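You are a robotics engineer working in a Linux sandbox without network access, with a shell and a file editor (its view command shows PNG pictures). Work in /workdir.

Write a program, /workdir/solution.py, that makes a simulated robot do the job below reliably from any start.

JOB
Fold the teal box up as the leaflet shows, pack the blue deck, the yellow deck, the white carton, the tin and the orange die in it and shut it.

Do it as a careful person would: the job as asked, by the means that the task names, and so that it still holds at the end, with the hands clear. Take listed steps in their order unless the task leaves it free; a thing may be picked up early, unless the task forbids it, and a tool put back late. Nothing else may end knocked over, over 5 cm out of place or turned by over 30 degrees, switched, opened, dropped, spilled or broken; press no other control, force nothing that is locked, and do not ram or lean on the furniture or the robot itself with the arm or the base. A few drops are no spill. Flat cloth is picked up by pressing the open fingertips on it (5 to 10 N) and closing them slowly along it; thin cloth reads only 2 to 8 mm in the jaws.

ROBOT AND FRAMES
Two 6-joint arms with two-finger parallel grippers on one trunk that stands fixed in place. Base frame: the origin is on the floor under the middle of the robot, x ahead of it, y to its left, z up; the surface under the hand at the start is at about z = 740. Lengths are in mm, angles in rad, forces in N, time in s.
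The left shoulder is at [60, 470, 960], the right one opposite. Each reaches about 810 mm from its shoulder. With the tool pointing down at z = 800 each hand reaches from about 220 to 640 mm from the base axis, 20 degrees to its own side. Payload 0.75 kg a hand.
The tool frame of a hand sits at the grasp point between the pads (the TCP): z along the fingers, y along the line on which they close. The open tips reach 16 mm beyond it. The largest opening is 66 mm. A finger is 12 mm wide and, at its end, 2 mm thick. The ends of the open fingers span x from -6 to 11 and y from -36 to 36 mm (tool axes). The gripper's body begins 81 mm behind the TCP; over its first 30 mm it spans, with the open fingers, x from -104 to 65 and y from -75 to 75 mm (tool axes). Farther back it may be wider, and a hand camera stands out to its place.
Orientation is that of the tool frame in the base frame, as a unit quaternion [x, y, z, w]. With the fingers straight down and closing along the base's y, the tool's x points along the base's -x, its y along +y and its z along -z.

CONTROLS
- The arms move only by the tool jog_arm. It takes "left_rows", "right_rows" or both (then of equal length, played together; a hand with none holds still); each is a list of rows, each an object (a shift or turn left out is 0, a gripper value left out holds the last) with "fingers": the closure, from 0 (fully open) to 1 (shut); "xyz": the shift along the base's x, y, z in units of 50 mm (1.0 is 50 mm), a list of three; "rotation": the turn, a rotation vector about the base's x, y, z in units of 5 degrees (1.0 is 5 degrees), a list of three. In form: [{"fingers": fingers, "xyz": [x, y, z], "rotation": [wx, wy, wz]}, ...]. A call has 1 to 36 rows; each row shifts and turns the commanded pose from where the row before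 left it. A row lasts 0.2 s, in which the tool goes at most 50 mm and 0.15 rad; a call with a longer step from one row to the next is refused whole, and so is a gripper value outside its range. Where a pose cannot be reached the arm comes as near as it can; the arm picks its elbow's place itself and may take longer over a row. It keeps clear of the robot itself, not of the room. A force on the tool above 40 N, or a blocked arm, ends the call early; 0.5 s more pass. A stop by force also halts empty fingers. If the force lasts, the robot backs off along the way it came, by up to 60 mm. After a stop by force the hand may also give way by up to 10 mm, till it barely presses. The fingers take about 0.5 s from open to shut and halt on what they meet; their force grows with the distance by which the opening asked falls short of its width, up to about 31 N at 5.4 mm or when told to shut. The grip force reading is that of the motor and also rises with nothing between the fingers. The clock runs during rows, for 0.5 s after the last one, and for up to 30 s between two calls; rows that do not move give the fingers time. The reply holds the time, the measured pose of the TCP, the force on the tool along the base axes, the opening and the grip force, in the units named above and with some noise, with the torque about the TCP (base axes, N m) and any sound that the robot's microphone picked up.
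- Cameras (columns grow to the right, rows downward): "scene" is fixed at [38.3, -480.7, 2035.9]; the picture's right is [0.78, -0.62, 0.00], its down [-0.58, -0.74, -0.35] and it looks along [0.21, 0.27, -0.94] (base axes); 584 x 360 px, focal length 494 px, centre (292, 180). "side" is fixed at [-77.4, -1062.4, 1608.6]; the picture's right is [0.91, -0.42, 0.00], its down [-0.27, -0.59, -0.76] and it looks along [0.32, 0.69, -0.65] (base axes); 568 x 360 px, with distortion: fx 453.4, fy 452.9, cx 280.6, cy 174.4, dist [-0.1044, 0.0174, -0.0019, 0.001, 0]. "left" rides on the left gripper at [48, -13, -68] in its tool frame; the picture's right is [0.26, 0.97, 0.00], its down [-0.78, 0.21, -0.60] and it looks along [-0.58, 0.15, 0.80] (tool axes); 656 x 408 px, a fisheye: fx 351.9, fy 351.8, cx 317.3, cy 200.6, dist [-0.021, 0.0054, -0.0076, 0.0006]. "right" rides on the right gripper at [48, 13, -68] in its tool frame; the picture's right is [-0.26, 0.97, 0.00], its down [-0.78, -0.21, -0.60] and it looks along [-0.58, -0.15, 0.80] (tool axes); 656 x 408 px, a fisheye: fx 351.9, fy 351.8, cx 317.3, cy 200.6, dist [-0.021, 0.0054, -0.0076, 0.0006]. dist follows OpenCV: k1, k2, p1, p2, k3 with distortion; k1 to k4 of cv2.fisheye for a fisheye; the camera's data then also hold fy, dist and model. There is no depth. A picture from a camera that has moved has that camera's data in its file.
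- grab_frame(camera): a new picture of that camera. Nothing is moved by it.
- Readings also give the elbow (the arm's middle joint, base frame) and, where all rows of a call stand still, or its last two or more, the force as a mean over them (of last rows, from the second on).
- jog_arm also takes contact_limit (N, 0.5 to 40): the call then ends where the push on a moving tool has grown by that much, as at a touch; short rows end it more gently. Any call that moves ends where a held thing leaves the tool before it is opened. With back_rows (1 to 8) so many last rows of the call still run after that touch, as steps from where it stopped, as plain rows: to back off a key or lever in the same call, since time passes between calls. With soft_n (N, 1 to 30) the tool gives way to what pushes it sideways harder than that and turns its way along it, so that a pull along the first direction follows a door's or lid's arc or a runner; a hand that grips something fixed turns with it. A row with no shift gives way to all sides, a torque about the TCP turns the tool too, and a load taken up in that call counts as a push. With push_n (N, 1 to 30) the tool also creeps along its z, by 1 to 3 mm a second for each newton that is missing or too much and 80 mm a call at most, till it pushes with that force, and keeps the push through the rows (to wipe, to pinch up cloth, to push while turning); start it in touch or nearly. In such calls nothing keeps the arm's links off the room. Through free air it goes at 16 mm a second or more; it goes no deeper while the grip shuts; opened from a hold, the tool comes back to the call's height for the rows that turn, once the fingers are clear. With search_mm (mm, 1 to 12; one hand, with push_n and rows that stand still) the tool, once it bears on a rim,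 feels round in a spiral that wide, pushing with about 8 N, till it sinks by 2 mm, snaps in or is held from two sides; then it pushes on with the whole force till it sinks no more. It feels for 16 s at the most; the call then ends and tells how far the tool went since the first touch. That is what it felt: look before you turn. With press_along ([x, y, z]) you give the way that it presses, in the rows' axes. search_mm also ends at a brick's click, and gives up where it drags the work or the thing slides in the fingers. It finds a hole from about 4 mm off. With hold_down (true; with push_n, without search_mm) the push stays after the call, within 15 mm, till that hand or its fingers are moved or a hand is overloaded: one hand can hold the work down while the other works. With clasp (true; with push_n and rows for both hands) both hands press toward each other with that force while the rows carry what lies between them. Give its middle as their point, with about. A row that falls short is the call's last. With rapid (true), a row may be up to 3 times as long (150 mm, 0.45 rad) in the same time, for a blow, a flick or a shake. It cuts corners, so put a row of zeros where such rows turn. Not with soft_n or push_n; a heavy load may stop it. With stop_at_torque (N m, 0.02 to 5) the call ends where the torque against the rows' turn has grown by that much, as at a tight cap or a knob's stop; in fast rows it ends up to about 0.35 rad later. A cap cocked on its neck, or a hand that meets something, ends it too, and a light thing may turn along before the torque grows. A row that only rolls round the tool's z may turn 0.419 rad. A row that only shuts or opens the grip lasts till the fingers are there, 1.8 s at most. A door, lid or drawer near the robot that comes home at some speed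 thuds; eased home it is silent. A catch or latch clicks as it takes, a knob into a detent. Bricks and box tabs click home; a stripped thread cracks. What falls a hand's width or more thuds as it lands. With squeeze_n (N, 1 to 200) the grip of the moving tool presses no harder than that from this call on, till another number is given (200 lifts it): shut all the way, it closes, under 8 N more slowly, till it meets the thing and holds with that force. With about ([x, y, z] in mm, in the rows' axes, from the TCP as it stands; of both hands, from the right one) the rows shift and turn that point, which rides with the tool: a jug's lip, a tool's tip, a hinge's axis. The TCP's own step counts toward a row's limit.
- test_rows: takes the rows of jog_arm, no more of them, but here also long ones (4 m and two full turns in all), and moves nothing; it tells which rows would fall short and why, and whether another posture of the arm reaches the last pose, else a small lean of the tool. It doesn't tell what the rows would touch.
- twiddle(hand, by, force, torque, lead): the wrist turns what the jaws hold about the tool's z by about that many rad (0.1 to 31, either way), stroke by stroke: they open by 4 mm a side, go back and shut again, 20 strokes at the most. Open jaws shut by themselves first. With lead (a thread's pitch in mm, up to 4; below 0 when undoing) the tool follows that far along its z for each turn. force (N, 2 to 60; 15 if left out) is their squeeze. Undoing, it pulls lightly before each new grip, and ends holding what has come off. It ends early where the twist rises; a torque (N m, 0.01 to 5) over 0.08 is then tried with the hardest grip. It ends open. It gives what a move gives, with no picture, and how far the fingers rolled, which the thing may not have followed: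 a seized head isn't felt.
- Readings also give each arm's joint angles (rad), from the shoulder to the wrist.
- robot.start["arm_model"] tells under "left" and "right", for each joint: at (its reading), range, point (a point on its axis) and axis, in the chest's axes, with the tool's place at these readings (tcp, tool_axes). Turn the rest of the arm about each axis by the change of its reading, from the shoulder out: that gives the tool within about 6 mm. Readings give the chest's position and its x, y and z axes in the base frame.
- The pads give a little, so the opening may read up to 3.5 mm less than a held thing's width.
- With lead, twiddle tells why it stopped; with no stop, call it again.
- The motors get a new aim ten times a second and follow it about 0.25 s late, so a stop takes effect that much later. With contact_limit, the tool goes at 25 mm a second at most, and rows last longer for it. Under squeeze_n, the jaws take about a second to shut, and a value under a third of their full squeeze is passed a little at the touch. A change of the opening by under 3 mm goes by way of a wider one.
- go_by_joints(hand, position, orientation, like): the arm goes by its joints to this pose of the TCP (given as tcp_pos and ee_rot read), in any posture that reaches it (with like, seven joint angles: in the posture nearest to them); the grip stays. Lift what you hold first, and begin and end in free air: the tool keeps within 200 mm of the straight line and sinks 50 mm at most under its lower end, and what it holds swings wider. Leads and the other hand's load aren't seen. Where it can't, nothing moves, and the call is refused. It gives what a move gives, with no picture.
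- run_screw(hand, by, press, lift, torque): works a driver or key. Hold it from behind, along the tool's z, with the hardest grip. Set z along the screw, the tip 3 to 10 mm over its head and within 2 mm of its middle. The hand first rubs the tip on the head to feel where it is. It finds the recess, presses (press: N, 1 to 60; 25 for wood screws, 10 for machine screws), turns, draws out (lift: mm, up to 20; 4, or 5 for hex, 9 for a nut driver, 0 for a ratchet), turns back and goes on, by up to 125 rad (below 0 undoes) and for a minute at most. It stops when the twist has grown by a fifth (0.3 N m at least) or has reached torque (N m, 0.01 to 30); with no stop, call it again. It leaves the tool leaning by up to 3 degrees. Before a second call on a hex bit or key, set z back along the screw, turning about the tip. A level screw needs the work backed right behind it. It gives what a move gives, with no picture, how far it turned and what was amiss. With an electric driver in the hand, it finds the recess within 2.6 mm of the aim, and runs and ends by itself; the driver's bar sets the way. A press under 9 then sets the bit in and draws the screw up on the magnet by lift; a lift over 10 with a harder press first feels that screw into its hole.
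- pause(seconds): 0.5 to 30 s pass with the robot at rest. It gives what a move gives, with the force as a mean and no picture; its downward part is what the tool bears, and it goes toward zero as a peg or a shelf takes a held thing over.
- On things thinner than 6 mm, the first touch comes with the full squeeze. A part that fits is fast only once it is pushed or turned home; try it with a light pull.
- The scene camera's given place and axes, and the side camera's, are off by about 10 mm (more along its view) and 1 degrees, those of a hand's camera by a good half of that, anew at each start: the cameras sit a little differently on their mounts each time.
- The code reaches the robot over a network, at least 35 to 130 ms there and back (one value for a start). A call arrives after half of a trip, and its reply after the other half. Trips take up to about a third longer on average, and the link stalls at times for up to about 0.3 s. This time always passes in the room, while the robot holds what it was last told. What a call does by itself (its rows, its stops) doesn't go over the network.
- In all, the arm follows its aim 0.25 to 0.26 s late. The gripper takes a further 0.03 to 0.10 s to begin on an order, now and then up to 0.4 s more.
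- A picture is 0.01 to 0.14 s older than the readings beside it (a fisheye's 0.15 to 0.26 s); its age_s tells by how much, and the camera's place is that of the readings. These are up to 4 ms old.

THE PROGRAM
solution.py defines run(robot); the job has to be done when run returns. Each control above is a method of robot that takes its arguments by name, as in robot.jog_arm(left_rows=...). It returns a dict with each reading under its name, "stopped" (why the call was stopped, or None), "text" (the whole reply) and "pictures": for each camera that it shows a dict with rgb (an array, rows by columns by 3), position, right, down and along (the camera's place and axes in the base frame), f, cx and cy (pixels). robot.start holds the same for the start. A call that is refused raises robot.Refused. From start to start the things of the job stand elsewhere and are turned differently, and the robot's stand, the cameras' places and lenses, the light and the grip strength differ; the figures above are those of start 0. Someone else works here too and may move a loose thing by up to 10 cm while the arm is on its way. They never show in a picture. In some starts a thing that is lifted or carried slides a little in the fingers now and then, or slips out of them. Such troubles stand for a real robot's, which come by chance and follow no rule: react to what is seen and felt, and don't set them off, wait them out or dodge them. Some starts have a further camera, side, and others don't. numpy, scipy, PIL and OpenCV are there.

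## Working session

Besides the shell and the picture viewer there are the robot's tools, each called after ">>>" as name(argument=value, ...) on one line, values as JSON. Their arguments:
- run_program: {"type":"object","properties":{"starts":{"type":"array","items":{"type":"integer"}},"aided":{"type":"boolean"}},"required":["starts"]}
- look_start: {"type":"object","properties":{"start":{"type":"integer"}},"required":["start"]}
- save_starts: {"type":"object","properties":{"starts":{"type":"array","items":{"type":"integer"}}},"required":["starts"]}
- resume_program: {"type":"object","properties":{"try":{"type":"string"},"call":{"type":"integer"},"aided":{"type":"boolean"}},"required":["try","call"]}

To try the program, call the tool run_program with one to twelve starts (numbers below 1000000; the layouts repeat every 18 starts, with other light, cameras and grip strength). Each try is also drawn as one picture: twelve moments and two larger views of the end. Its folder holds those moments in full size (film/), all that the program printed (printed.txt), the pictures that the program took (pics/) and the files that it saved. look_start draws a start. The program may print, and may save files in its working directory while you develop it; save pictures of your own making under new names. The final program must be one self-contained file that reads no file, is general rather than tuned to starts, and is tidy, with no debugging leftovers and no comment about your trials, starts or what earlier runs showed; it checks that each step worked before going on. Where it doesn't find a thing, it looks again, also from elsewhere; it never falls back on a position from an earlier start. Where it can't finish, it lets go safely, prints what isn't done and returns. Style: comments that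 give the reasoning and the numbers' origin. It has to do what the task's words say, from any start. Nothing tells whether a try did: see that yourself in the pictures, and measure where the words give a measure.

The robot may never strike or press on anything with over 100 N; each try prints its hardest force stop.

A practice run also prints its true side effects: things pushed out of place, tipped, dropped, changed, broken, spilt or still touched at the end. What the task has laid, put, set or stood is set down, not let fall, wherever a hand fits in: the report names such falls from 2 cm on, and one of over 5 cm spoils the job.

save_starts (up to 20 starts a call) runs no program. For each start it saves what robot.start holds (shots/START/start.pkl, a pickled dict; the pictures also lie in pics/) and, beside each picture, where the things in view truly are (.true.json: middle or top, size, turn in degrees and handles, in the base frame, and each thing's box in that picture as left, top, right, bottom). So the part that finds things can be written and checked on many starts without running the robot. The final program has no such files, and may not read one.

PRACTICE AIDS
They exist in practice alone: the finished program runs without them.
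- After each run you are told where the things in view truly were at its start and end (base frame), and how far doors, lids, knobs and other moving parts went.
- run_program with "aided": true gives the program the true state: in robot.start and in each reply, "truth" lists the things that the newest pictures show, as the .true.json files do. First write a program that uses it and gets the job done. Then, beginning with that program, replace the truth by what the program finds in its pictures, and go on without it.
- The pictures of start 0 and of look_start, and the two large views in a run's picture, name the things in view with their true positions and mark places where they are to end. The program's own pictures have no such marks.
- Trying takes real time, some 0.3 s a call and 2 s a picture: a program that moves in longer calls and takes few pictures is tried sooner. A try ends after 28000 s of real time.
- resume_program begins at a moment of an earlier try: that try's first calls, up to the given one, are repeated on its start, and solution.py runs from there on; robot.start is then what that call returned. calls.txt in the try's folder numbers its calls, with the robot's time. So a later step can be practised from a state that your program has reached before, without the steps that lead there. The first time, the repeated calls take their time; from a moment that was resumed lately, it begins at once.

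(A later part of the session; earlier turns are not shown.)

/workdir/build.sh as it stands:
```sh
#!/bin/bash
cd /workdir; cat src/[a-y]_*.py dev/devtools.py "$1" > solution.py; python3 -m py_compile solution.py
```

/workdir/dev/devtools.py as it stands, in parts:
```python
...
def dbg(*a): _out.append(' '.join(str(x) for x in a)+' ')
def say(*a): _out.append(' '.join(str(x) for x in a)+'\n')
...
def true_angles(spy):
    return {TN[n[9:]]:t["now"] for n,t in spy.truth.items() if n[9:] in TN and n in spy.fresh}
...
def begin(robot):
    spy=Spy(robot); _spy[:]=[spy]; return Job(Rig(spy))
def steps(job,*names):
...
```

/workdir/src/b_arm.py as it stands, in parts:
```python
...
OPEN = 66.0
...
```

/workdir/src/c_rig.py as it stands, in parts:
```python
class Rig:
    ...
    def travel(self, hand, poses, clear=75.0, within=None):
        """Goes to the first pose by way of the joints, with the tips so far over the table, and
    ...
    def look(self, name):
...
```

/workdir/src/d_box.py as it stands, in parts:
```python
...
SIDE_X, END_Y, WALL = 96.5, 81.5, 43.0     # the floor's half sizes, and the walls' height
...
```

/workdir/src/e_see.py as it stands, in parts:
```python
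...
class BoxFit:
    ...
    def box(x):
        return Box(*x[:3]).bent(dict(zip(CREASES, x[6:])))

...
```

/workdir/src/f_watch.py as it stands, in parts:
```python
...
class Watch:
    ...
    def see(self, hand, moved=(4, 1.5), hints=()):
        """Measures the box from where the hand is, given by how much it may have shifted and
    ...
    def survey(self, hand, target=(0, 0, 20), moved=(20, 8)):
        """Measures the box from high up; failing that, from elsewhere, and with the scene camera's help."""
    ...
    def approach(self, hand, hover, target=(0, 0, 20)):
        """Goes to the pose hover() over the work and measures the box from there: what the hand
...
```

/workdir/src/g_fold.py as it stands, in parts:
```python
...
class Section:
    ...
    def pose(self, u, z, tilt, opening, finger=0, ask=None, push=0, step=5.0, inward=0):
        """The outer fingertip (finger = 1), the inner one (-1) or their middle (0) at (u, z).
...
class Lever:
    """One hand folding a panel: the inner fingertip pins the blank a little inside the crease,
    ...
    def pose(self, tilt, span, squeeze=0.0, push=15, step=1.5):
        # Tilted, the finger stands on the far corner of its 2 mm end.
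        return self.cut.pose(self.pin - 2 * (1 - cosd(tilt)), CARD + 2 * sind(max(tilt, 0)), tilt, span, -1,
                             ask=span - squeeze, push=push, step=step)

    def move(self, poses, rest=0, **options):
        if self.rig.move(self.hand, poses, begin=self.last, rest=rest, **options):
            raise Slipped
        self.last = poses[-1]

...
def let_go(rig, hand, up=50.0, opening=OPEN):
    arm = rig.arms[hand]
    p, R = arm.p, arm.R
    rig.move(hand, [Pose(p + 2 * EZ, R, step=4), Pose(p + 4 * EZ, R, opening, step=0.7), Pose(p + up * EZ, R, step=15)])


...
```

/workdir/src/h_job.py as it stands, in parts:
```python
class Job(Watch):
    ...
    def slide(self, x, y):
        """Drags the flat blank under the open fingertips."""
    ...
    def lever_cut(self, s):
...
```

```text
truly, at the end (base frame, mm): teal box middle [398.0, -169.0, 741.0], turned 180.0 degrees; blue deck middle [479.0, 253.0, 758.0], turned -84.0 degrees; teal box inside top [398.0, -170.0, 743.0], turned 180.0 degrees; yellow deck middle [485.0, 157.0, 758.0], turned -91.0 degrees; white carton middle [385.0, 151.0, 762.0], turned -82.0 degrees; tin middle [379.0, 247.0, 761.0], turned -87.0 degrees; orange die middle [292.0, 194.0, 761.0], turned -73.0 degrees; teal box right side middle [297.0, -169.0, 763.0], turned to 78.7 degrees (shut 90.0, open 0.0); teal box right back ear middle [319.0, -257.0, 767.0], turned to 64.5 degrees (shut 90.0, open 0.0); teal box inner wall middle [398.0, -56.0, 805.0], turned to 6.4 degrees (shut 90.0, open 0.0); teal box wall top middle [398.0, -64.0, 782.0], turned to 7.8 degrees (shut 90.0, open 0.0); teal box right front ear middle [324.0, -86.0, 768.0], turned to 81.0 degrees (shut 90.0, open 0.0); teal box front wall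 middle [398.0, -76.0, 760.0], turned to 58.9 degrees (shut 90.0, open 0.0); teal box back wall middle [398.0, -272.0, 742.0], turned to 0.2 degrees (shut 90.0, open 0.0); teal box left front ear middle [473.0, -86.0, 769.0], turned to 80.0 degrees (shut 90.0, open 0.0); teal box right lid wing middle [290.0, -373.0, 742.0], turned to 0.3 degrees (shut 90.0, open 0.0)
truly, parts that move: teal box right side turns from 90 (shut) to 0 (open) degrees: 0 at the start, 0 to 139.8 on the way, 78.7 at the end; teal box right front ear turns from 90 (shut) to 0 (open) degrees: -0 at the start, -7.8 to 137.8 on the way, 81 at the end; teal box inner wall turns from 90 (shut) to 0 (open) degrees: 0 at the start, 0 to 6.6 on the way, 6.4 at the end; teal box right back ear turns from 90 (shut) to 0 (open) degrees: 0 at the start, -8.1 to 120.9 on the way, 64.5 at the end; teal box wall top turns from 90 (shut) to 0 (open) degrees: -0 at the start, -0 to 8 on the way, 7.8 at the end; teal box front wall turns from 90 (shut) to 0 (open) degrees: -0 at the start, -0 to 58.9 on the way, 58.9 at the end; teal box back wall turns from 90 (shut) to 0 (open) degrees: -0 at the start, -1.1 to 0.8 on the way, 0.2 at the end; teal box right lid wing turns from 90 (shut) to 0 (open) degrees: 0 at the start, 0 to 0.4 on the way, 0.3 at the end
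FAILED front_wall the right arm can't reach [ 288. -130.  757.]

start 14: the program ran to its end; ended at 1515 s after 515 calls; force stops 2, the hardest at 40 N; side effects: none; picture: runs/067_start14/film.png
truly, at the start (base frame, mm): teal box middle [361.0, -93.0, 741.0], turned 158.0 degrees; blue deck middle [501.0, 298.0, 758.0], turned -88.0 degrees; teal box inside top [360.0, -94.0, 743.0], turned 158.0 degrees; yellow deck middle [498.0, 202.0, 758.0], turned -95.0 degrees; white carton middle [398.0, 204.0, 762.0], turned -86.0 degrees; tin middle [401.0, 300.0, 761.0], turned -91.0 degrees; orange die middle [310.0, 255.0, 761.0], turned -77.0 degrees; teal box front wall middle [399.0, 3.0, 741.0], turned to -0.0 degrees (shut 90.0, open 0.0); teal box wall top middle [409.0, 26.0, 741.0], turned to -0.0 degrees (shut 90.0, open 0.0); teal box right front ear middle [291.0, 49.0, 741.0], turned to -0.0 degrees (shut 90.0, open 0.0); teal box inner wall middle [418.0, 49.0, 741.0], turned to 0.0 degrees (shut 90.0, open 0.0); teal box right side middle [251.0, -49.0, 741.0], turned to 0.0 degrees (shut 90.0, open 0.0); teal box left front ear middle [510.0, -39.0, 741.0], turned to -0.0 degrees (shut 90.0, open 0.0); teal box left side middle [470.0, -137.0, 741.0], turned to 0.0 degrees (shut 90.0, open 0.0); teal box back wall middle [322.0, -189.0, 741.0], turned to -0.0 degrees (shut 90.0, open 0.0); teal box right back ear middle [213.0, -144.0, 741.0], turned to 0.0 degrees (shut 90.0, open 0.0)
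truly, at the end (base frame, mm): teal box middle [346.0, -71.0, 741.0], turned 180.0 degrees; blue deck middle [388.0, -110.0, 752.0], turned 179.0 degrees; teal box inside top [346.0, -73.0, 743.0], turned 180.0 degrees; yellow deck middle [314.0, -109.0, 752.0], turned 178.0 degrees; white carton middle [398.0, -39.0, 756.0], turned -180.0 degrees; tin middle [302.0, -47.0, 755.0], turned -120.0 degrees; orange die middle [352.0, -49.0, 755.0], turned -90.0 degrees; red t-shirt middle [640.0, 474.0, 776.0]; red parts board middle [404.0, 252.0, 744.0], turned -91.0 degrees; yellow t-shirt middle [672.0, -535.0, 776.0]; white wash tub middle [648.0, 478.0, 762.0], turned 90.0 degrees; blue wash tub middle [668.0, -539.0, 762.0], turned 86.0 degrees
truly, parts that move: teal box front wall turns from 90 (shut) to 0 (open) degrees: -0 at the start, -0 to 91.6 on the way, 89.3 at the end; teal box wall top turns from 90 (shut) to 0 (open) degrees: -0 at the start, -0 to 97.1 on the way, 83 at the end; teal box right front ear turns from 90 (shut) to 0 (open) degrees: -0 at the start, -7.4 to 138.5 on the way, 89.5 at the end; teal box inner wall turns from 90 (shut) to 0 (open) degrees: 0 at the start, 0 to 110.2 on the way, 96 at the end; teal box right side turns from 90 (shut) to 0 (open) degrees: 0 at the start, 0 to 139.6 on the way, 89.1 at the end; teal box left front ear turns from 90 (shut) to 0 (open) degrees: -0 at the start, -9.6 to 132.9 on the way, 89.5 at the end; teal box left side turns from 90 (shut) to 0 (open) degrees: 0 at the start, 0 to 140.7 on the way, 89.1 at the end; teal box back wall turns from 90 (shut) to 0 (open) degrees: -0 at the start, -1.2 to 90.6 on the way, 87.1 at the end

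start 15: the program ran to its end; ended at 814 s after 234 calls; force stops 0; side effects: none; picture: runs/067_start15/film.png
truly, at the start (base frame, mm): teal box middle [357.0, -189.0, 741.0], turned 145.0 degrees; blue deck middle [301.0, 286.0, 758.0], turned 4.0 degrees; teal box inside top [356.0, -190.0, 743.0], turned 145.0 degrees; yellow deck middle [397.0, 288.0, 758.0], turned -3.0 degrees; white carton middle [399.0, 188.0, 762.0], turned 6.0 degrees; tin middle [303.0, 186.0, 761.0], turned 1.0 degrees; orange die middle [353.0, 97.0, 761.0], turned 15.0 degrees; teal box right front ear middle [319.0, -35.0, 741.0], turned to 0.0 degrees (shut 90.0, open 0.0); teal box right side middle [259.0, -122.0, 741.0], turned to 0.0 degrees (shut 90.0, open 0.0); teal box front wall middle [415.0, -103.0, 741.0], turned to -0.0 degrees (shut 90.0, open 0.0); teal box wall top middle [429.0, -83.0, 741.0], turned to -0.0 degrees (shut 90.0, open 0.0); teal box inner wall middle [443.0, -63.0, 741.0], turned to 0.0 degrees (shut 90.0, open 0.0); teal box right back ear middle [201.0, -206.0, 741.0], turned to 0.0 degrees (shut 90.0, open 0.0); teal box back wall middle [298.0, -274.0, 741.0], turned to -0.0 degrees (shut 90.0, open 0.0); red parts board middle [351.0, 192.0, 744.0], turned 1.0 degrees; teal box left front ear middle [513.0, -169.0, 741.0], turned to -0.0 degrees (shut 90.0, open 0.0)
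truly, at the end (base frame, mm): teal box middle [400.0, -218.0, 742.0], turned 148.0 degrees; blue deck middle [301.0, 286.0, 758.0], turned 4.0 degrees; teal box inside top [399.0, -220.0, 743.0], turned 148.0 degrees; yellow deck middle [397.0, 288.0, 758.0], turned -3.0 degrees; white carton middle [399.0, 188.0, 762.0], turned 6.0 degrees; tin middle [303.0, 186.0, 761.0], turned 1.0 degrees; orange die middle [353.0, 97.0, 761.0], turned 15.0 degrees; teal box left side middle [501.0, -280.0, 742.0], turned to 0.2 degrees (shut 90.0, open 0.0); teal box left back ear middle [446.0, -367.0, 742.0], turned to 0.3 degrees (shut 90.0, open 0.0); teal box left front ear middle [556.0, -191.0, 742.0], turned to 0.0 degrees (shut 90.0, open 0.0); teal box back wall middle [346.0, -306.0, 742.0], turned to 0.0 degrees (shut 90.0, open 0.0); teal box front wall middle [454.0, -130.0, 742.0], turned to 0.0 degrees (shut 90.0, open 0.0); teal box wall top middle [468.0, -109.0, 742.0], turned to -0.0 degrees (shut 90.0, open 0.0); teal box left lid wing middle [385.0, -449.0, 742.0], turned to 0.1 degrees (shut 90.0, open 0.0); teal box inner wall middle [480.0, -88.0, 742.0], turned to -0.0 degrees (shut 90.0, open 0.0); teal box lid middle [294.0, -389.0, 742.0], turned to -0.0 degrees (shut 90.0, open 0.0)
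truly, parts that move: teal box right front ear turns from 90 (shut) to 0 (open) degrees: 0 at the start, 0 to 0 on the way, 0 at the end; teal box right side turns from 90 (shut) to 0 (open) degrees: 0 at the start, 0 to 0 on the way, 0 at the end; teal box front wall turns from 90 (shut) to 0 (open) degrees: -0 at the start, -0 to 0.1 on the way, 0 at the end; teal box wall top turns from 90 (shut) to 0 (open) degrees: -0 at the start, -0 to -0 on the way, -0 at the end; teal box inner wall turns from 90 (shut) to 0 (open) degrees: 0 at the start, 0 to 0 on the way, -0 at the end; teal box right back ear turns from 90 (shut) to 0 (open) degrees: 0 at the start, 0 to 0 on the way, 0 at the end; teal box back wall turns from 90 (shut) to 0 (open) degrees: -0 at the start, -0 to 0.1 on the way, 0 at the end; teal box left front ear turns from 90 (shut) to 0 (open) degrees: -0 at the start, -0.3 to 0.5 on the way, 0 at the end
FAILED side_walls a side wall would not stay up
```

```bash
cd /workdir; for s in 1 6 15 5; do echo "--- $s"; sed -n '/== make_room/,/== side_walls/p' runs/067_start$s/trace.txt | cut -c1-150 | head -12; done; for s in 0 2 3 4 9 11 12 14; do echo "--- $s"; sed -n '/== make_room/,/== side_walls/p' runs/067_start$s/trace.txt | grep -E '^\.|^meet' | sed 's/\[.*|/|/' | cut -c1-120; done
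```

```text
--- 1
== make_room 25 t=54
[27r 108,-11,68 o66 SEE 1.00/662 dz-1 e-4,-7,-1 | 392,-216,-24 ]
.14 .14 .10 .12 .10 .11 .12 .9 b13 r24:-7/0 [43r 116,-15,75 o66 SEE 1.00/513 dz-1 e-2,-4,0 | 393,-218,-25 ]
.15 .13 .14 .9 b14 r24:-7/0 [54r 117,-12,76 o66 SEE 1.00/506 dz-1 e-3,-5,0 | 398,-219,-26 ]
.14 .13 .11 .12 .13 .10 .12 .12 .11 slipped [71r 115,-10,70 o66 SEE 1.00/572 dz-0 e-4,-6,-1 | 404,-221,-26 ]
.15 .14 .10 .9 b14 r24:-8/0 [86r 116,-13,73 o66 SEE 1.00/507 dz-1 e-3,-5,-1 | 408,-222,-26 ]
.13 .12 .11 .10 .10 .12 .10 .12 .11 slipped [100r 115,-8,66 o66 SEE 1.00/575 dz-1 e-4,-6,-1 | 417,-225,-27 ]
.14 .12 .13 .13 .11 .10 .10 .8 b14 r24:-7/0 [116r 116,-11,74 o66 SEE 1.00/509 dz-1 e-3,-4,-1 | 420,-226,-27 ]
.14 .14 .8 b14 r24:-7/0 [127r 115,-11,75 o66 SEE 1.00/515 dz-1 e-3,-4,0 | 423,-227,-29 ]
.15 .15 .11 .12 .10 .12 .13 .10 .10 slipped [141r 114,-8,71 o66 SEE 1.00/570 dz-1 e-4,-7,-1 | 430,-229,-29 ]
.14 .12 .13 .13 .8 b15 r24:-7/0 [155r 114,-15,73 o66 SEE 1.00/529 dz-1 e-4,-5,-1 | 434,-231,-29 ]
.15 .14 .10 .10 .8 b15 r24:-5/0 [167r 115,-15,72 o66 SEE 1.00/517 dz-1 e-3,-5,-1 | 440,-233,-30 ]
--- 6
== make_room 25 t=54
[27r 106,-7,65 o66 SEE 1.00/672 dz-1 e5,-6,0 | 324,-101,1 ]
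[29r 3,-42,69 o66 SEE 0.93/1074 dz-1 e6,-5,0 | 324,-101,1 ]
[39r -37,-58,257 o66 SEE 0.99/832 dz-0 e7,-5,-1 | 366,-93,1 ]
[41r 113,-10,69 o66 SEE 0.98/616 dz-0 e5,-6,-1 | 366,-93,1 ]
.15 .14 .12 .8 b15 r24:-8/0 [56r 116,-11,76 o66 SEE 0.99/530 dz-1 e5,-5,0 | 367,-94,0 ]
.15 .14 .10 .10 .10 .10 .11 .10 .12 slipped [73r 114,-12,69 o66 SEE 0.98/604 dz-1 e5,-5,0 | 372,-94,0 ]
.15 .14 .10 .11 .9 b13 r24:-8/0 [86r 115,-12,72 o66 SEE 1.00/565 dz-1 e5,-6,0 | 376,-94,-1 ]
.14 .14 .13 .12 .10 .11 .6 b16 r25:-8/0 [104r 111,-31,73 o66 SEE 0.99/581 dz-1 e5,-5,-1 | 377,-96,-1 ]
.15 .14 .10 .10 .9 b14 r24:-8/0 [117r 114,-13,72 o66 SEE 1.00/563 dz-1 e5,-5,0 | 381,-96,-2 ]
.14 .14 .9 b13 r24:-4/0 [127r 115,-31,72 o66 SEE 0.99/582 dz-1 e5,-5,-1 | 383,-97,-2 ]
.14 .12 .13 .12 .13 .11 .12 .12 .13 slipped [144r 115,-29,69 o66 SEE 0.99/625 dz-0 e5,-6,-1 | 390,-97,-2 ]
--- 15
== make_room 25 t=55
[27r 109,-8,68 o66 SEE 1.00/628 dz-1 e2,0,1 | 357,-189,-35 ]
.14 .14 .9 b14 r24:-6/0 [41r 116,-15,75 o66 SEE 1.00/519 dz-1 e4,1,1 | 359,-189,-35 ]
.12 .14 .14 .10 .12 .12 .12 .12 .11 slipped [54r 114,-9,71 o66 SEE 1.00/584 dz-1 e3,0,0 | 367,-192,-35 ]
.15 .12 .14 .9 b13 r24:-8/0 [66r 117,-12,76 o66 SEE 1.00/523 dz-1 e3,1,1 | 371,-193,-36 ]
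.14 .14 .10 .12 .10 .10 .12 .12 .10 slipped [80r 114,-9,72 o65 SEE 1.00/585 dz-1 e2,0,1 | 377,-195,-36 ]
.15 .14 .14 .11 .8 b14 r23:-7/0 [93r 115,-12,74 o66 SEE 1.00/535 dz-1 e3,1,0 | 378,-196,-36 ]
.12 .14 .14 .14 .9 b13 r23:-7/0 [105r 116,-8,75 o66 SEE 1.00/521 dz-1 e4,1,1 | 381,-197,-37 ]
.14 .13 .13 .12 .10 .13 .14 .8 b14 r24:-8/0 [124r 115,-12,75 o66 SEE 1.00/519 dz-1 e3,1,1 | 385,-200,-37 ]
.14 .13 .12 .13 .14 .10 .10 .8 b14 r23:-7/0 [139r 115,-9,75 o66 SEE 1.00/525 dz-1 e4,1,1 | 387,-202,-36 ]
.12 .14 .14 .14 .6 b16 r24:-7/0 [154r 115,-11,76 o66 SEE 1.00/534 dz-1 e3,1,1 | 390,-205,-36 ]
.15 .14 .13 .12 .12 .12 .12 .10 .13 slipped [167r 116,-10,72 o66 SEE 1.00/588 dz-1 e2,-1,1 | 395,-208,-35 ]
--- 5
board [418.  98.] -52 <blue 0.83  e2,11,2 > <yell 0.77  e-1,11,3 > <whit 0.85  e-2,14,-3 > <tin 0.84  e2,15,0 > <oran 0.85  e1,17,-8 > edge 230 board 
[49r 111,40,69 o66 SEE 0.91/663 dz-1 e0,-1,0 | 368,-314,2 ]
.15 .15 .11 .11 .8 b14 r24:-3/0 [62r 116,38,74 o66 SEE 1.00/551 dz-1 e0,1,0 | 368,-314,2 ]
.14 .14 .13 .11 .10 .11 .12 .10 .12 slipped [75r 113,40,70 o66 SEE 0.93/608 dz-1 e0,0,0 | 373,-313,1 ]
.14 .14 .10 .10 .10 .10 .9 b12 r23:-9/0 [89r 115,37,74 o66 SEE 1.00/550 dz-1 e0,1,0 | 375,-312,0 ]
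.15 .14 .13 .13 .12 .13 .7 b16 r24:-8/0 [107r 113,13,74 o66 SEE 1.00/506 dz-1 e0,1,0 | 378,-310,-1 ]
.15 .12 .13 .13 .7 b16 r24:-7/0 [119r 113,15,72 o66 SEE 1.00/476 dz-1 e1,1,0 | 382,-309,-2 ]
.15 .15 .14 .11 .11 .12 .12 .10 .11 slipped [135r 113,16,71 o66 SEE 0.98/584 dz-1 e-1,0,-1 | 389,-309,-2 ]
.14 .14 .11 .13 .10 .8 b14 r23:-8/0 [149r 115,12,75 o66 SEE 0.95/457 dz-1 e0,1,0 | 389,-308,-3 ]
.11 .14 .14 .12 .12 .12 .11 .14 .10 slipped [162r 113,-11,69 o66 SEE 1.00/579 dz-1 e0,-1,-1 | 394,-308,-3 ]
.15 .14 .12 .13 .13 .12 .11 .13 .13 slipped [179r 114,-15,69 o66 SEE 1.00/577 dz-1 e0,-1,0 | 400,-309,-3 ]
.14 .14 .14 .9 b14 r23:-5/0 [194r 115,-13,74 o66 SEE 1.00/530 dz-0 e0,-1,0 | 401,-309,-4 ]
--- 0
.14 .13 .10 .12 .12 .12 .13 .12 .10 slipped | 366,-231,0 ]
.14 .13 .14 .9 b13 r24:-1/5 r41:-1/6 r50:-0/6 r56:0/5 | 359,-231,-2 s+=23 ]
meet0 r57:1/6 r96:1/5 | 350,-232,-2 s+=69 ]
.9 b13 r25:-0/6 r43:-1/5 r53:-0/8 r58:0/5 | 409,-208,1 s-=25 ]
meet-0 r57:1/6 r96:-9/0 | 416,-207,1 s-=75 ]
--- 2
.14 .14 .10 .9 b13 r24:-8/0 | 366,-214,-5 ]
.14 .13 .10 .8 b14 r24:-0/5 r42:-1/6 r52:0/7 r58:0/7 | 360,-213,-6 s+=26 ]
meet-1 r60:1/4 r96:-9/0 | 355,-214,-6 s+=74 ]
.12 .12 .12 .9 b14 r25:-1/6 r43:-1/6 r54:-0/6 r59:0/4 | 408,-210,0 s-=27 ]
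meet-2 r59:1/6 r96:-11/0 | 414,-208,0 s-=76 ]
--- 3
.13 .11 .7 b15 r25:-1/8 r43:-1/6 r55:1/6 r61:1/5 | 423,-215,-19 s+=24 ]
meet-3 r55:1/6 r91:-8/0 | 419,-215,-19 s+=73 ]
.13 .12 .10 .12 .11 .14 .11 .11 .6 b15 r25:-1/6 r42:-1/6 r52:-0/7 r57:1/5 | 417,-201,1 s-=24 ]
meet-3 r56:1/6 r93:-7/0 | 423,-199,1 s-=71 ]
--- 4
.14 .15 .13 .11 .9 b14 r23:-5/0 | 364,-178,17 ]
.14 .14 .14 .11 .10 .10 .11 .11   !! 67 row 1 (right): force on tool passed its limit at 40 N (readings are fr
.14 .14 .11 .13 .12 .10 .10 .10 .10 slipped | 378,-174,18 ]
.15 .15 .14 .13 .12 .11 .10 .11 .10 slipped | 387,-171,17 ]
.14 .15 .13 .9 b14 r23:-1/6 r40:-1/6 r50:-0/5 r56:-1/6 | 379,-175,17 s+=22 ]
meet-1 r52:1/6 r89:-9/0 | 376,-177,17 s+=72 ]
.11 .12 .10 .10 .11 .12 .12 .12 .11 slipped | 438,-171,-1 ]
meet-0 r45:-8/0 r45:-9/0 r45:-4/0 r45:-8/0 | 446,-168,-1 ]
meet0 r44:-8/0 r44:-8/0 r44:-5/0 r44:-8/0 | 454,-166,-1 ]
meet1 r45:-8/0 r45:-8/0 r45:-8/0 r45:-9/0 | 461,-164,-1 ]
meet2 r45:-8/0 r45:-8/0 r44:-8/0 r45:-5/0 | 469,-162,-1 ]
meet1 r44:-9/0 r44:-9/0 r44:-8/0 r44:-9/0 | 479,-160,-2 ]
meet1 r45:-5/0 r41:-4/0 r41:-5/0 r41:-8/0 | 496,-157,-2 ]
.13 .12 .13 .10 .10 .7 b14 r25:-1/7 r44:-0/6 r55:0/6 r61:1/5 | 502,-152,-1 s-=28 ]
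meet-1 r60:0/4 r96:-9/0 | 508,-151,-1 s-=75 ]
--- 9
.15 .14 .11 .13 .14 .8 b14 r23:-5/0 | 358,-184,17 s+=4 ]
meet-2 r45:0/6 r58:1/5 | 351,-186,17 s+=23 ]
meet-3 r56:1/4 r93:-8/0 | 346,-188,17 s+=72 ]
.12 .7 b16 r26:-1/7 r45:-1/6 r55:1/6 | 406,-170,0 s-=22 ]
meet-1 r55:1/6 r92:-17/0 | 419,-167,0 s-=70 ]
--- 11
.13 .14 .13 .12 .13 .10 .10 .11 .12 slipped | 346,-184,30 ]
meet0 r44:-8/0 r44:-8/0 r45:-9/0 r45:-9/0 | 338,-189,29 ]
meet-0 r46:-9/0 r47:-6/0 r47:-6/0 r47:-8/0 | 330,-195,30 ]
.14 .14 .12 .13 .12 .11 .12 .11 .11 slipped | 374,-181,30 ]
meet2 r46:1/6 r61:2/6 | 368,-186,30 s+=23 ]
meet1 r53:-0/6 r92:-9/0 | 363,-190,30 s+=73 ]
.11 .13 .9 b14 r25:-1/5 r42:-1/6 r52:-0/6 r58:0/6 | 403,-168,1 s-=26 ]
meet-1 r59:1/6 r96:-7/0 | 408,-166,0 s-=74 ]
--- 12
.14 .14 .6 b17 r25:-5/0 | 379,-173,-11 ]
.14 .12 .13 .13 .10 .13 .6 b17 r25:-7/0 | 383,-173,-12 ]
.15 .15 .14 .5 b17 r25:-8/0 | 388,-174,-13 ]
.14 .14 .11 .9 b14 r24:-8/0 | 395,-175,-14 ]
.13 .14 .11 .12 .12 .10 .13 .12 .11 slipped | 406,-176,-15 ]
.13 .13 .12 .12 .13 .8 b14 r24:-8/0 | 411,-177,-15 ]
.14 .13 .11 .12 .11 .13 .11 .10 .11 slipped | 418,-178,-15 ]
.14 .14 .10 .8 b15 r24:-5/0 | 424,-179,-17 s+=5 ]
meet-1 r45:0/6 r58:0/6 | 416,-178,-17 s+=23 ]
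meet-6 r54:-1/5 r88:-7/0 | 407,-176,-17 s+=71 ]
.11 .12 .12 .12 .14 .10 .10 .8 b14 r25:-1/7 r42:-0/5   !! 205 row 3 (right): force on tool passed its limit at 40 N (rea
meet0 r60:1/5 | 408,-167,0 ]
meet0 r53:2/3 r90:-9/0 | 411,-166,0 s-=72 ]
--- 14
.14 .12 .11 .10 .9 b13 r24:-8/0 | 374,-175,-24 ]
.15 .14 .9 b14 r24:-8/0 | 380,-177,-24 ]
.15 .13 .10 .10 .12 .11 .13 .13 .8 b15 r24:-3/0 | 386,-179,-25 ]
.14 .13 .12 .13 .13 .13 .12 .12 .13 slipped | 395,-182,-25 ]
.15 .13 .12 .12 .13 .13 .13 .14 .7 b15 r24:-8/0 | 402,-184,-26 ]
.14 .14 .10 .9 b14 r24:-1/4 r41:-1/5 r52:-1/4 r58:-0/6 | 395,-181,-26 s+=22 ]
meet-2 r53:1/6 r89:-8/0 | 390,-179,-26 s+=71 ]
.13 .11 .10 .9 b13 r24:-1/6 r42:-0/5 r53:-1/5 r59:1/8 | 402,-176,-2 s-=26 ]
meet-3 r57:0/6 r94:-10/0 | 410,-175,-4 s-=73 ]
```

```bash
cd /workdir; cat dev/tips.py; python3 dev/tips.py 067_start15 right 96.5 -10 1 0 28 55
```

```text
# tips.py RUN hand cutx cuty outx outy from to : fingertips in a section of the last seen box
import sys,glob,pickle,runpy,numpy as np
G=runpy.run_path('/workdir/solution.py'); globals().update(G['run'].__globals__)
run=glob.glob('/workdir/runs/'+sys.argv[1])[-1]; log,views=pickle.load(open(run+'/log.pkl','rb'))
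job=pickle.load(open(sorted(glob.glob(run+'/ck_*.pkl'))[0],'rb'))[2]; h=sys.argv[2]; arm=job.rig.arms[h]
cx,cy,ox,oy,a,b=map(float,sys.argv[3:9])
for n,name,k,r in log:
    if not(a<=n<=b) or name=='grab_frame': continue
    v=[v for v in views if v['n']<n and 'x' in v][-1]; box=Box(*v['x'][:3]); cut=Section(box,cx,cy,(ox,oy),(0,1)); arm.read(r)
    y=arm.R[:,1]*np.sign(arm.R[:,1]@cut.out); along=np.cross(cut.out,EZ); lean=np.degrees(np.arcsin(arm.R[:,2]@along)); dz=TIP_HALF*abs(sind(lean))
    o,i=(cut.local(arm.p+s*y*arm.opening/2)-[0,dz] for s in (1,-1))
    print(n,'rows%d'%len(k.get(h+'_rows',[])),'out',o,'in',i,'tilt %.1f lean %.0f yaw %.0f'%(np.degrees(np.arcsin(y[2])),lean,np.degrees(np.arcsin(y@along))),'F',np.array([arm.force@cut.out,arm.force[2]]),'o%.1f g%.1f'%(arm.opening,arm.grip),k.get('squeeze_n',''),(r['stopped'] or '')[11:40])
28 rows9 out [53.1  4.7] in [-12.7   9.9] tilt -4.5 lean 0 yaw 0 F [-0.5  2. ] o66.0 g0.1  
29 rows4 out [52.   6.7] in [-13.8  11.8] tilt -4.4 lean -0 yaw -0 F [-0.4 -0.2] o66.0 g0.1  
30 rows3 out [50.   5.4] in [-15.8  10.6] tilt -4.5 lean 0 yaw -0 F [0.6 1.1] o66.0 g0.1  
31 rows4 out [51.2  7. ] in [-14.6  12.3] tilt -4.6 lean 0 yaw 0 F [-0.8  1.2] o66.0 g0.0  
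32 rows3 out [51.2  6.1] in [-14.6  11.3] tilt -4.5 lean -0 yaw 0 F [-0.6  2.2] o66.0 g0.1  
33 rows4 out [50.3 -1.1] in [-14.8   4.3] tilt -4.7 lean 1 yaw 0 F [-3.6 22.4] o65.3 g0.0 4.5 
34 rows13 out [50. -1.] in [-2.2  2.2] tilt -3.5 lean 1 yaw 0 F [-3.2 20.1] o52.3 g0.0  
35 rows17 out [49.5 -0.9] in [-2.2  1.9] tilt -3.1 lean 1 yaw 0 F [-1.7 20. ] o51.8 g0.7  
36 rows18 out [49.6 -0.8] in [-7.   1.8] tilt -2.7 lean 1 yaw 0 F [-4.  23.1] o56.6 g6.0  
37 rows11 out [49.6  1.9] in [-6.9  1.9] tilt 0.0 lean 1 yaw 0 F [ 4.4 13.8] o56.5 g6.0 8 
38 rows8 out [40.  16.2] in [-7.4  2.5] tilt 16.1 lean 0 yaw 1 F [ 5.9 16.9] o49.4 g0.0 7 
39 rows7 out [54.1  7.7] in [-11.5   2. ] tilt 5.0 lean 1 yaw -0 F [-0.4 15.8] o65.8 g0.1  
40 rows10 out [55.8 77.6] in [-10.   71.9] tilt 4.9 lean 1 yaw 0 F [-0.8 -2.1] o66.0 g0.1  
42 rows10 out [52.5  5. ] in [-13.3  10.2] tilt -4.5 lean -0 yaw 0 F [0.3 1.8] o66.0 g0.1  
43 rows3 out [51.8 -1. ] in [-13.3   4.1] tilt -4.5 lean 1 yaw -0 F [-1.6 19.5] o65.3 g0.1 4.5 
44 rows13 out [51.7 -0.9] in [-2.3  2.3] tilt -3.4 lean 1 yaw 0 F [-3.4 19.2] o54.1 g0.1  
45 rows15 out [51.6 -1. ] in [-0.8  2.2] tilt -3.5 lean 1 yaw -0 F [-2.  20.8] o52.5 g0.1  
46 rows17 out [51.2 -1. ] in [-1.2  1.8] tilt -3.0 lean 1 yaw 0 F [-1.9 18.2] o52.4 g1.7  
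47 rows18 out [51. -1.] in [-5.4  1.7] tilt -2.8 lean 1 yaw 0 F [-2.5 21.1] o56.4 g5.6  
48 rows17 out [50.2 -0.9] in [-4.1  1.7] tilt -2.8 lean 1 yaw 0 F [-5.4 21.3] o54.4 g6.7  
49 rows17 out [50.6 -1. ] in [-3.4  1.5] tilt -2.6 lean 1 yaw 0 F [-2.7 19.1] o54.1 g4.6  
50 rows17 out [50.1 -1.1] in [-3.8  1.7] tilt -3.0 lean 1 yaw -0 F [-4.3 20.5] o53.9 g3.0  
51 rows18 out [50.6 -1.1] in [-3.3  1.6] tilt -2.9 lean 1 yaw 0 F [-3.9 18.9] o54.0 g2.3  
52 rows17 out [50.7 -1.1] in [-4.6  1.6] tilt -2.8 lean 1 yaw 0 F [-3.3 18.5] o55.3 g3.5  
53 rows10 out [58.1 69.5] in [-7.5 72.7] tilt -2.8 lean 2 yaw 1 F [-0.3 -1.9] o65.6 g0.1  
55 rows9 out [52.1  6.6] in [-13.3  11.7] tilt -4.5 lean 0 yaw -0 F [-0.7  1.1] o65.6 g0.1  
```

```bash
cd /workdir; cat > exp/lift.py <<'EOF'

def seat2(L, margin):
    cut, arm = L.cut, L.arm
    edge, wide = L.width + margin, OPEN
    L.rig.travel(L.hand, [cut.pose(edge + 1, z, -4.5, wide, 1, step=s) for z, s in ((60, 30), (6, 12))], within=1.5)
    L.move([cut.pose(edge + 1, 0, -4.5, wide, 1, push=18, step=2)], squeeze_n=4.5)
    tilt = -3.0
    for _ in range(7):
        both = cut.pose(edge, 0, tilt, wide, 1, push=18, step=0.5)
        L.move([cut.pose(edge, 0, -4.5, arm.opening, 1, push=18), cut.pose(edge, 0, -4.5, wide, 1, push=18, step=2),
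                both, both, cut.pose(edge, 0, tilt, wide - 11, 1, ask=wide - 16, push=18, step=0.8)], rest=2)
        dbg('.%.0f/%.0f' % (wide - arm.opening, arm.grip))
        if arm.opening < wide - 13.5: tilt += 0.4
        else: return tilt, edge
    raise Slipped

def trial(job, drag0, drag, squeeze, push, step, name):
    s = 1
    job.approach("right", lambda: job.lever_cut(s).pose(WALL + 5, 70, -4, OPEN, 1, step=30))
    L = Lever(job.rig, "right", job.lever_cut(s), WALL); arm = L.arm
    dbg(name)
    try:
        tilt, edge = seat2(L, 8)
        o = arm.opening; L.pin = edge - o - drag0
        poses = [L.pose(tilt, o, 7, push=push, step=1)]
        for t in np.arange(tilt + 1, 5.5, 1.0):
            L.pin -= drag
            poses.append(L.pose(t, o, 7, push=push, step=step))
        L.move(poses, squeeze_n=squeeze)
        job.rig.look('right')
        say('=> %s s+=%.1f do%.1f g%.0f F%.0f' % (name, true_angles(job.rig.robot).get('side1', -1), arm.opening - o, arm.grip, arm.force @ L.cut.out))
        L.move([L.pose(0, o, 7, push=10), L.pose(0, OPEN, push=5)])
    except Slipped:
        say('slipped')
    let_go(job.rig, "right", 70)
    if not job.see("right", (12, 3)): job.survey("right")
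    job.box.angle['side1'] = 0.0
    if job.box.x < 345: job.slide(385, job.box.y)

def exp(job):
    for _ in range(2):
        trial(job, 4, 0.3, 8, 20, 1.0, 'A')
        trial(job, 8, 1.0, 8, 20, 1.0, 'B')
        trial(job, 8, 1.0, 12, 20, 1.0, 'C')
        trial(job, 4, 0.3, 12, 20, 1.0, 'D')
        trial(job, 8, 1.0, 17, 25, 1.0, 'E')
def run(robot):
    steps(begin(robot), 'calibrate', exp)
EOF
./build.sh exp/lift.py; sed -n '1,/== make_room/p' runs/067_start5/trace.txt | cut -c1-700
```

```text
cal 9 2.5 scene 0.84 board [416.9  56.5] -98 <blue 0.85  e2,9,1 > <yell 0.68  e2,12,1 > <whit 0.88  e-2,13,-1 > <tin 0.91  e1,13,0 > <oran 0.86  e1,16,-4 > edge 230 == calibrate 25 t=56
board [418.  98.] -52 <blue 0.83  e2,11,2 > <yell 0.77  e-1,11,3 > <whit 0.85  e-2,14,-3 > <tin 0.84  e2,15,0 > <oran 0.85  e1,17,-8 > edge 230 board [419.9 112.3] -40 <blue 0.84  e2,10,1 > <yell 0.84  e-2,14,3 > <whit 0.87  e-2,14,-2 > <tin 0.85  e2,15,0 > <oran 0.83  e1,17,-9 > edge 230 board [419. 139.] -12 <blue 0.84  e2,12,2 > <yell 0.83  e-2,13,5 > <whit 0.86  e-2,17,-3 > <tin 0.83  e2,16,0 > <oran 0.84  e0,17,-14 > edge 230 == make_room 47 t=121
```

>>> run_program(starts=[1,6,15], aided=true)

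```text
start 1: the program ran to its end; ended at 418 s after 153 calls; force stops 0; side effects: none; picture: runs/068_start1/film.png
truly, at the start (base frame, mm): teal box middle [392.0, -216.0, 741.0], turned 156.0 degrees; blue deck middle [422.0, 70.0, 758.0], turned -176.0 degrees; teal box inside top [391.0, -218.0, 743.0], turned 156.0 degrees; yellow deck middle [326.0, 68.0, 758.0], turned 177.0 degrees; white carton middle [324.0, 168.0, 762.0], turned -174.0 degrees; tin middle [420.0, 170.0, 761.0], turned -179.0 degrees; orange die middle [370.0, 259.0, 761.0], turned -165.0 degrees; red parts board middle [372.0, 164.0, 744.0], turned -179.0 degrees; teal box right side middle [284.0, -168.0, 741.0], turned to 0.0 degrees (shut 90.0, open 0.0); teal box right front ear middle [327.0, -72.0, 741.0], turned to -0.0 degrees (shut 90.0, open 0.0); teal box right back ear middle [242.0, -262.0, 741.0], turned to 0.0 degrees (shut 90.0, open 0.0); teal box front wall middle [434.0, -122.0, 741.0], turned to -0.0 degrees (shut 90.0, open 0.0); teal box wall top middle [444.0, -100.0, 741.0], turned to -0.0 degrees (shut 90.0, open 0.0); teal box inner wall middle [454.0, -77.0, 741.0], turned to 0.0 degrees (shut 90.0, open 0.0); teal box back wall middle [349.0, -311.0, 741.0], turned to -0.0 degrees (shut 90.0, open 0.0); teal box right lid wing middle [209.0, -358.0, 741.0], turned to 0.0 degrees (shut 90.0, open 0.0)
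truly, at the end (base frame, mm): teal box middle [369.0, -198.0, 741.0], turned 148.0 degrees; blue deck middle [422.0, 70.0, 758.0], turned -176.0 degrees; teal box inside top [368.0, -199.0, 743.0], turned 148.0 degrees; yellow deck middle [326.0, 68.0, 758.0], turned 177.0 degrees; white carton middle [324.0, 168.0, 762.0], turned -174.0 degrees; tin middle [420.0, 170.0, 761.0], turned -179.0 degrees; orange die middle [370.0, 259.0, 761.0], turned -165.0 degrees; teal box left side middle [469.0, -261.0, 742.0], turned to 0.6 degrees (shut 90.0, open 0.0); teal box left back ear middle [414.0, -347.0, 742.0], turned to 0.5 degrees (shut 90.0, open 0.0); teal box left front ear middle [525.0, -171.0, 742.0], turned to -0.0 degrees (shut 90.0, open 0.0); teal box back wall middle [314.0, -285.0, 742.0], turned to 0.0 degrees (shut 90.0, open 0.0); teal box front wall middle [424.0, -110.0, 742.0], turned to 0.0 degrees (shut 90.0, open 0.0); teal box wall top middle [437.0, -89.0, 742.0], turned to -0.0 degrees (shut 90.0, open 0.0); teal box left lid wing middle [352.0, -428.0, 742.0], turned to 0.1 degrees (shut 90.0, open 0.0); teal box inner wall middle [450.0, -68.0, 742.0], turned to -0.0 degrees (shut 90.0, open 0.0); teal box lid middle [262.0, -368.0, 742.0], turned to -0.0 degrees (shut 90.0, open 0.0)
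truly, parts that move: teal box right side turns from 90 (shut) to 0 (open) degrees: 0 at the start, 0 to 0 on the way, 0 at the end; teal box right front ear turns from 90 (shut) to 0 (open) degrees: -0 at the start, -0 to -0 on the way, -0 at the end; teal box right back ear turns from 90 (shut) to 0 (open) degrees: 0 at the start, 0 to 0 on the way, 0 at the end; teal box front wall turns from 90 (shut) to 0 (open) degrees: -0 at the start, -0 to 0.2 on the way, 0 at the end; teal box wall top turns from 90 (shut) to 0 (open) degrees: -0 at the start, -0 to -0 on the way, -0 at the end; teal box inner wall turns from 90 (shut) to 0 (open) degrees: 0 at the start, 0 to 0 on the way, -0 at the end; teal box back wall turns from 90 (shut) to 0 (open) degrees: -0 at the start, -0 to 0.1 on the way, 0 at the end; teal box right lid wing turns from 90 (shut) to 0 (open) degrees: 0 at the start, 0 to 0 on the way, 0 at the end

start 6: the program ran to its end; ended at 381 s after 168 calls; force stops 0; side effects: none; picture: runs/068_start6/film.png
truly, at the start (base frame, mm): teal box middle [324.0, -101.0, 741.0], turned -179.0 degrees; blue deck middle [464.0, 252.0, 758.0], turned -83.0 degrees; teal box inside top [324.0, -103.0, 743.0], turned -179.0 degrees; yellow deck middle [470.0, 157.0, 758.0], turned -90.0 degrees; white carton middle [370.0, 150.0, 762.0], turned -81.0 degrees; tin middle [364.0, 246.0, 761.0], turned -86.0 degrees; orange die middle [277.0, 192.0, 761.0], turned -72.0 degrees; teal box front wall middle [322.0, 2.0, 741.0], turned to -0.0 degrees (shut 90.0, open 0.0); teal box wall top middle [322.0, 27.0, 741.0], turned to -0.0 degrees (shut 90.0, open 0.0); teal box inner wall middle [322.0, 51.0, 741.0], turned to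 0.0 degrees (shut 90.0, open 0.0); teal box left side middle [442.0, -99.0, 741.0], turned to 0.0 degrees (shut 90.0, open 0.0); teal box left front ear middle [440.0, 6.0, 741.0], turned to -0.0 degrees (shut 90.0, open 0.0); teal box right side middle [206.0, -103.0, 741.0], turned to 0.0 degrees (shut 90.0, open 0.0); teal box right front ear middle [204.0, 2.0, 741.0], turned to -0.0 degrees (shut 90.0, open 0.0); teal box back wall middle [325.0, -204.0, 741.0], turned to -0.0 degrees (shut 90.0, open 0.0); teal box left back ear middle [443.0, -202.0, 741.0], turned to 0.0 degrees (shut 90.0, open 0.0)
truly, at the end (base frame, mm): teal box middle [350.0, -95.0, 741.0], turned 174.0 degrees; blue deck middle [464.0, 252.0, 758.0], turned -83.0 degrees; teal box inside top [350.0, -96.0, 743.0], turned 174.0 degrees; yellow deck middle [470.0, 157.0, 758.0], turned -90.0 degrees; white carton middle [370.0, 150.0, 762.0], turned -81.0 degrees; tin middle [364.0, 246.0, 761.0], turned -86.0 degrees; orange die middle [277.0, 192.0, 761.0], turned -72.0 degrees; teal box left side middle [468.0, -106.0, 742.0], turned to 0.8 degrees (shut 90.0, open 0.0); teal box left back ear middle [458.0, -208.0, 742.0], turned to 0.1 degrees (shut 90.0, open 0.0); teal box left front ear middle [478.0, -1.0, 742.0], turned to -0.0 degrees (shut 90.0, open 0.0); box leaflet middle [636.0, -144.0, 873.0], turned -95.0 degrees; teal box back wall middle [340.0, -198.0, 742.0], turned to 0.0 degrees (shut 90.0, open 0.0); teal box front wall middle [360.0, 8.0, 742.0], turned to 0.1 degrees (shut 90.0, open 0.0); teal box wall top middle [363.0, 33.0, 742.0], turned to -0.0 degrees (shut 90.0, open 0.0); teal box left lid wing middle [439.0, -308.0, 742.0], turned to 0.1 degrees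 (shut 90.0, open 0.0); teal box inner wall middle [365.0, 57.0, 742.0], turned to -0.0 degrees (shut 90.0, open 0.0)
truly, parts that move: teal box front wall turns from 90 (shut) to 0 (open) degrees: -0 at the start, -0 to 0.5 on the way, 0.1 at the end; teal box wall top turns from 90 (shut) to 0 (open) degrees: -0 at the start, -0 to -0 on the way, -0 at the end; teal box inner wall turns from 90 (shut) to 0 (open) degrees: 0 at the start, 0 to 0 on the way, -0 at the end; teal box left side turns from 90 (shut) to 0 (open) degrees: 0 at the start, 0 to 11.8 on the way, 0.8 at the end; teal box left front ear turns from 90 (shut) to 0 (open) degrees: -0 at the start, -0 to -0 on the way, -0 at the end; teal box right side turns from 90 (shut) to 0 (open) degrees: 0 at the start, 0 to 0.3 on the way, 0.3 at the end; teal box right front ear turns from 90 (shut) to 0 (open) degrees: -0 at the start, -0 to 0.1 on the way, 0.1 at the end; teal box back wall turns from 90 (shut) to 0 (open) degrees: -0 at the start, -0 to 0.2 on the way, 0 at the end

start 15: the program ran to its end; ended at 427 s after 147 calls; force stops 0; side effects: none; picture: runs/068_start15/film.png
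truly, at the start (base frame, mm): teal box middle [357.0, -189.0, 741.0], turned 145.0 degrees; blue deck middle [301.0, 286.0, 758.0], turned 4.0 degrees; teal box inside top [356.0, -190.0, 743.0], turned 145.0 degrees; yellow deck middle [397.0, 288.0, 758.0], turned -3.0 degrees; white carton middle [399.0, 188.0, 762.0], turned 6.0 degrees; tin middle [303.0, 186.0, 761.0], turned 1.0 degrees; orange die middle [353.0, 97.0, 761.0], turned 15.0 degrees; teal box right front ear middle [319.0, -35.0, 741.0], turned to 0.0 degrees (shut 90.0, open 0.0); teal box right side middle [259.0, -122.0, 741.0], turned to 0.0 degrees (shut 90.0, open 0.0); teal box front wall middle [415.0, -103.0, 741.0], turned to -0.0 degrees (shut 90.0, open 0.0); teal box wall top middle [429.0, -83.0, 741.0], turned to -0.0 degrees (shut 90.0, open 0.0); teal box inner wall middle [443.0, -63.0, 741.0], turned to 0.0 degrees (shut 90.0, open 0.0); teal box right back ear middle [201.0, -206.0, 741.0], turned to 0.0 degrees (shut 90.0, open 0.0); teal box back wall middle [298.0, -274.0, 741.0], turned to -0.0 degrees (shut 90.0, open 0.0); red parts board middle [351.0, 192.0, 744.0], turned 1.0 degrees; teal box left front ear middle [513.0, -169.0, 741.0], turned to -0.0 degrees (shut 90.0, open 0.0)
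truly, at the end (base frame, mm): teal box middle [351.0, -165.0, 741.0], turned 140.0 degrees; blue deck middle [301.0, 286.0, 758.0], turned 4.0 degrees; teal box inside top [350.0, -166.0, 743.0], turned 140.0 degrees; yellow deck middle [397.0, 288.0, 758.0], turned -3.0 degrees; white carton middle [399.0, 188.0, 762.0], turned 6.0 degrees; tin middle [303.0, 186.0, 761.0], turned 1.0 degrees; orange die middle [353.0, 97.0, 761.0], turned 15.0 degrees; teal box left side middle [442.0, -241.0, 742.0], turned to 0.6 degrees (shut 90.0, open 0.0); teal box left back ear middle [375.0, -319.0, 742.0], turned to 0.1 degrees (shut 90.0, open 0.0); teal box left front ear middle [509.0, -160.0, 742.0], turned to -0.0 degrees (shut 90.0, open 0.0); teal box back wall middle [285.0, -244.0, 742.0], turned to 0.0 degrees (shut 90.0, open 0.0); teal box front wall middle [418.0, -86.0, 742.0], turned to 0.1 degrees (shut 90.0, open 0.0); teal box wall top middle [434.0, -67.0, 742.0], turned to 0.0 degrees (shut 90.0, open 0.0); teal box left lid wing middle [303.0, -391.0, 742.0], turned to 0.1 degrees (shut 90.0, open 0.0); teal box inner wall middle [449.0, -48.0, 742.0], turned to 0.0 degrees (shut 90.0, open 0.0); teal box lid middle [221.0, -319.0, 742.0], turned to -0.1 degrees (shut 90.0, open 0.0)
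truly, parts that move: teal box right front ear turns from 90 (shut) to 0 (open) degrees: 0 at the start, 0 to 0 on the way, 0 at the end; teal box right side turns from 90 (shut) to 0 (open) degrees: 0 at the start, 0 to 0 on the way, 0 at the end; teal box front wall turns from 90 (shut) to 0 (open) degrees: -0 at the start, -0 to 0.2 on the way, 0.1 at the end; teal box wall top turns from 90 (shut) to 0 (open) degrees: -0 at the start, -0 to -0 on the way, 0 at the end; teal box inner wall turns from 90 (shut) to 0 (open) degrees: 0 at the start, 0 to 0 on the way, 0 at the end; teal box right back ear turns from 90 (shut) to 0 (open) degrees: 0 at the start, 0 to 0 on the way, 0 at the end; teal box back wall turns from 90 (shut) to 0 (open) degrees: -0 at the start, -0 to 0.1 on the way, 0 at the end; teal box left front ear turns from 90 (shut) to 0 (open) degrees: -0 at the start, -0 to -0 on the way, -0 at the end
```

```bash
cd /workdir; for d in runs/068_*; do echo $d; grep -E '=>|slipped|FAILED' $d/trace.txt | cut -c1-150; done
```

```text
runs/068_start1
A .13/3 => A s+=10.0 do-2.0 g8 F6
B .15/3 .10/3 => B s+=10.8 do-0.8 g6 F7
C .14/3 .11/3 => C s+=10.7 do-4.5 g6 F7
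D .16/2 .13/2 => D s+=11.1 do-0.9 g10 F5
E .14/0 .12/2 => E s+=10.9 do-2.6 g8 F8
A .16/0 .12/4 => A s+=11.0 do-0.8 g7 F5
B .17/0 .14/1 .14/9 .8/2 => B s+=10.6 do-0.8 g6 F6
C .15/3 .15/4 .10/6 => C s+=10.4 do-1.2 g9 F6
D .15/2 .14/3 .12/2 => D s+=10.2 do-1.1 g10 F5
E .15/2 .13/3 => E s+=10.2 do-4.4 g9 F7
runs/068_start15
A .16/1 .14/3 .8/3 => A s+=10.3 do-0.5 g6 F3
B .16/4 .14/4 .7/3 => B s+=10.9 do-1.9 g9 F6
C .16/1 .16/1 .10/4 => C s+=10.6 do-0.8 g10 F6
D .15/3 .13/3 => D s+=10.2 do-4.7 g6 F5
E .15/2 .14/7 .5/5 => E s+=0.7 do-7.5 g0 F5
A .15/5 .13/4 => A s+=10.9 do-0.4 g7 F4
B .16/3 .14/3 .7/2 => B s+=11.0 do-1.0 g6 F6
C .15/4 .11/4 => C s+=11.5 do-1.8 g11 F6
D .14/6 => D s+=10.1 do-1.7 g10 F3
E .15/1 .12/9 => E s+=10.6 do-2.8 g9 F5
runs/068_start6
A .14/5 .11/2 => A s+=11.1 do-0.4 g6 F7
B .16/0 .16/5 .13/3 => B s+=10.0 do-0.4 g6 F8
C .16/1 .12/6 => C s+=11.8 do-0.8 g10 F7
D .16/0 .15/3 .12/2 => D s+=10.5 do-2.1 g11 F8
E .15/4 .13/3 => E s+=11.2 do-3.1 g10 F9
A .16/0 .14/2 .11/3 => A s+=10.2 do-0.6 g6 F7
B .16/1 .13/0 => B s+=10.8 do-2.0 g8 F7
C .13/5 => C s+=9.4 do-4.3 g6 F7
D .13/0 => D s+=0.6 do-6.2 g4 F7
E .15/0 .13/4 => E s+=10.5 do-1.8 g11 F8
```

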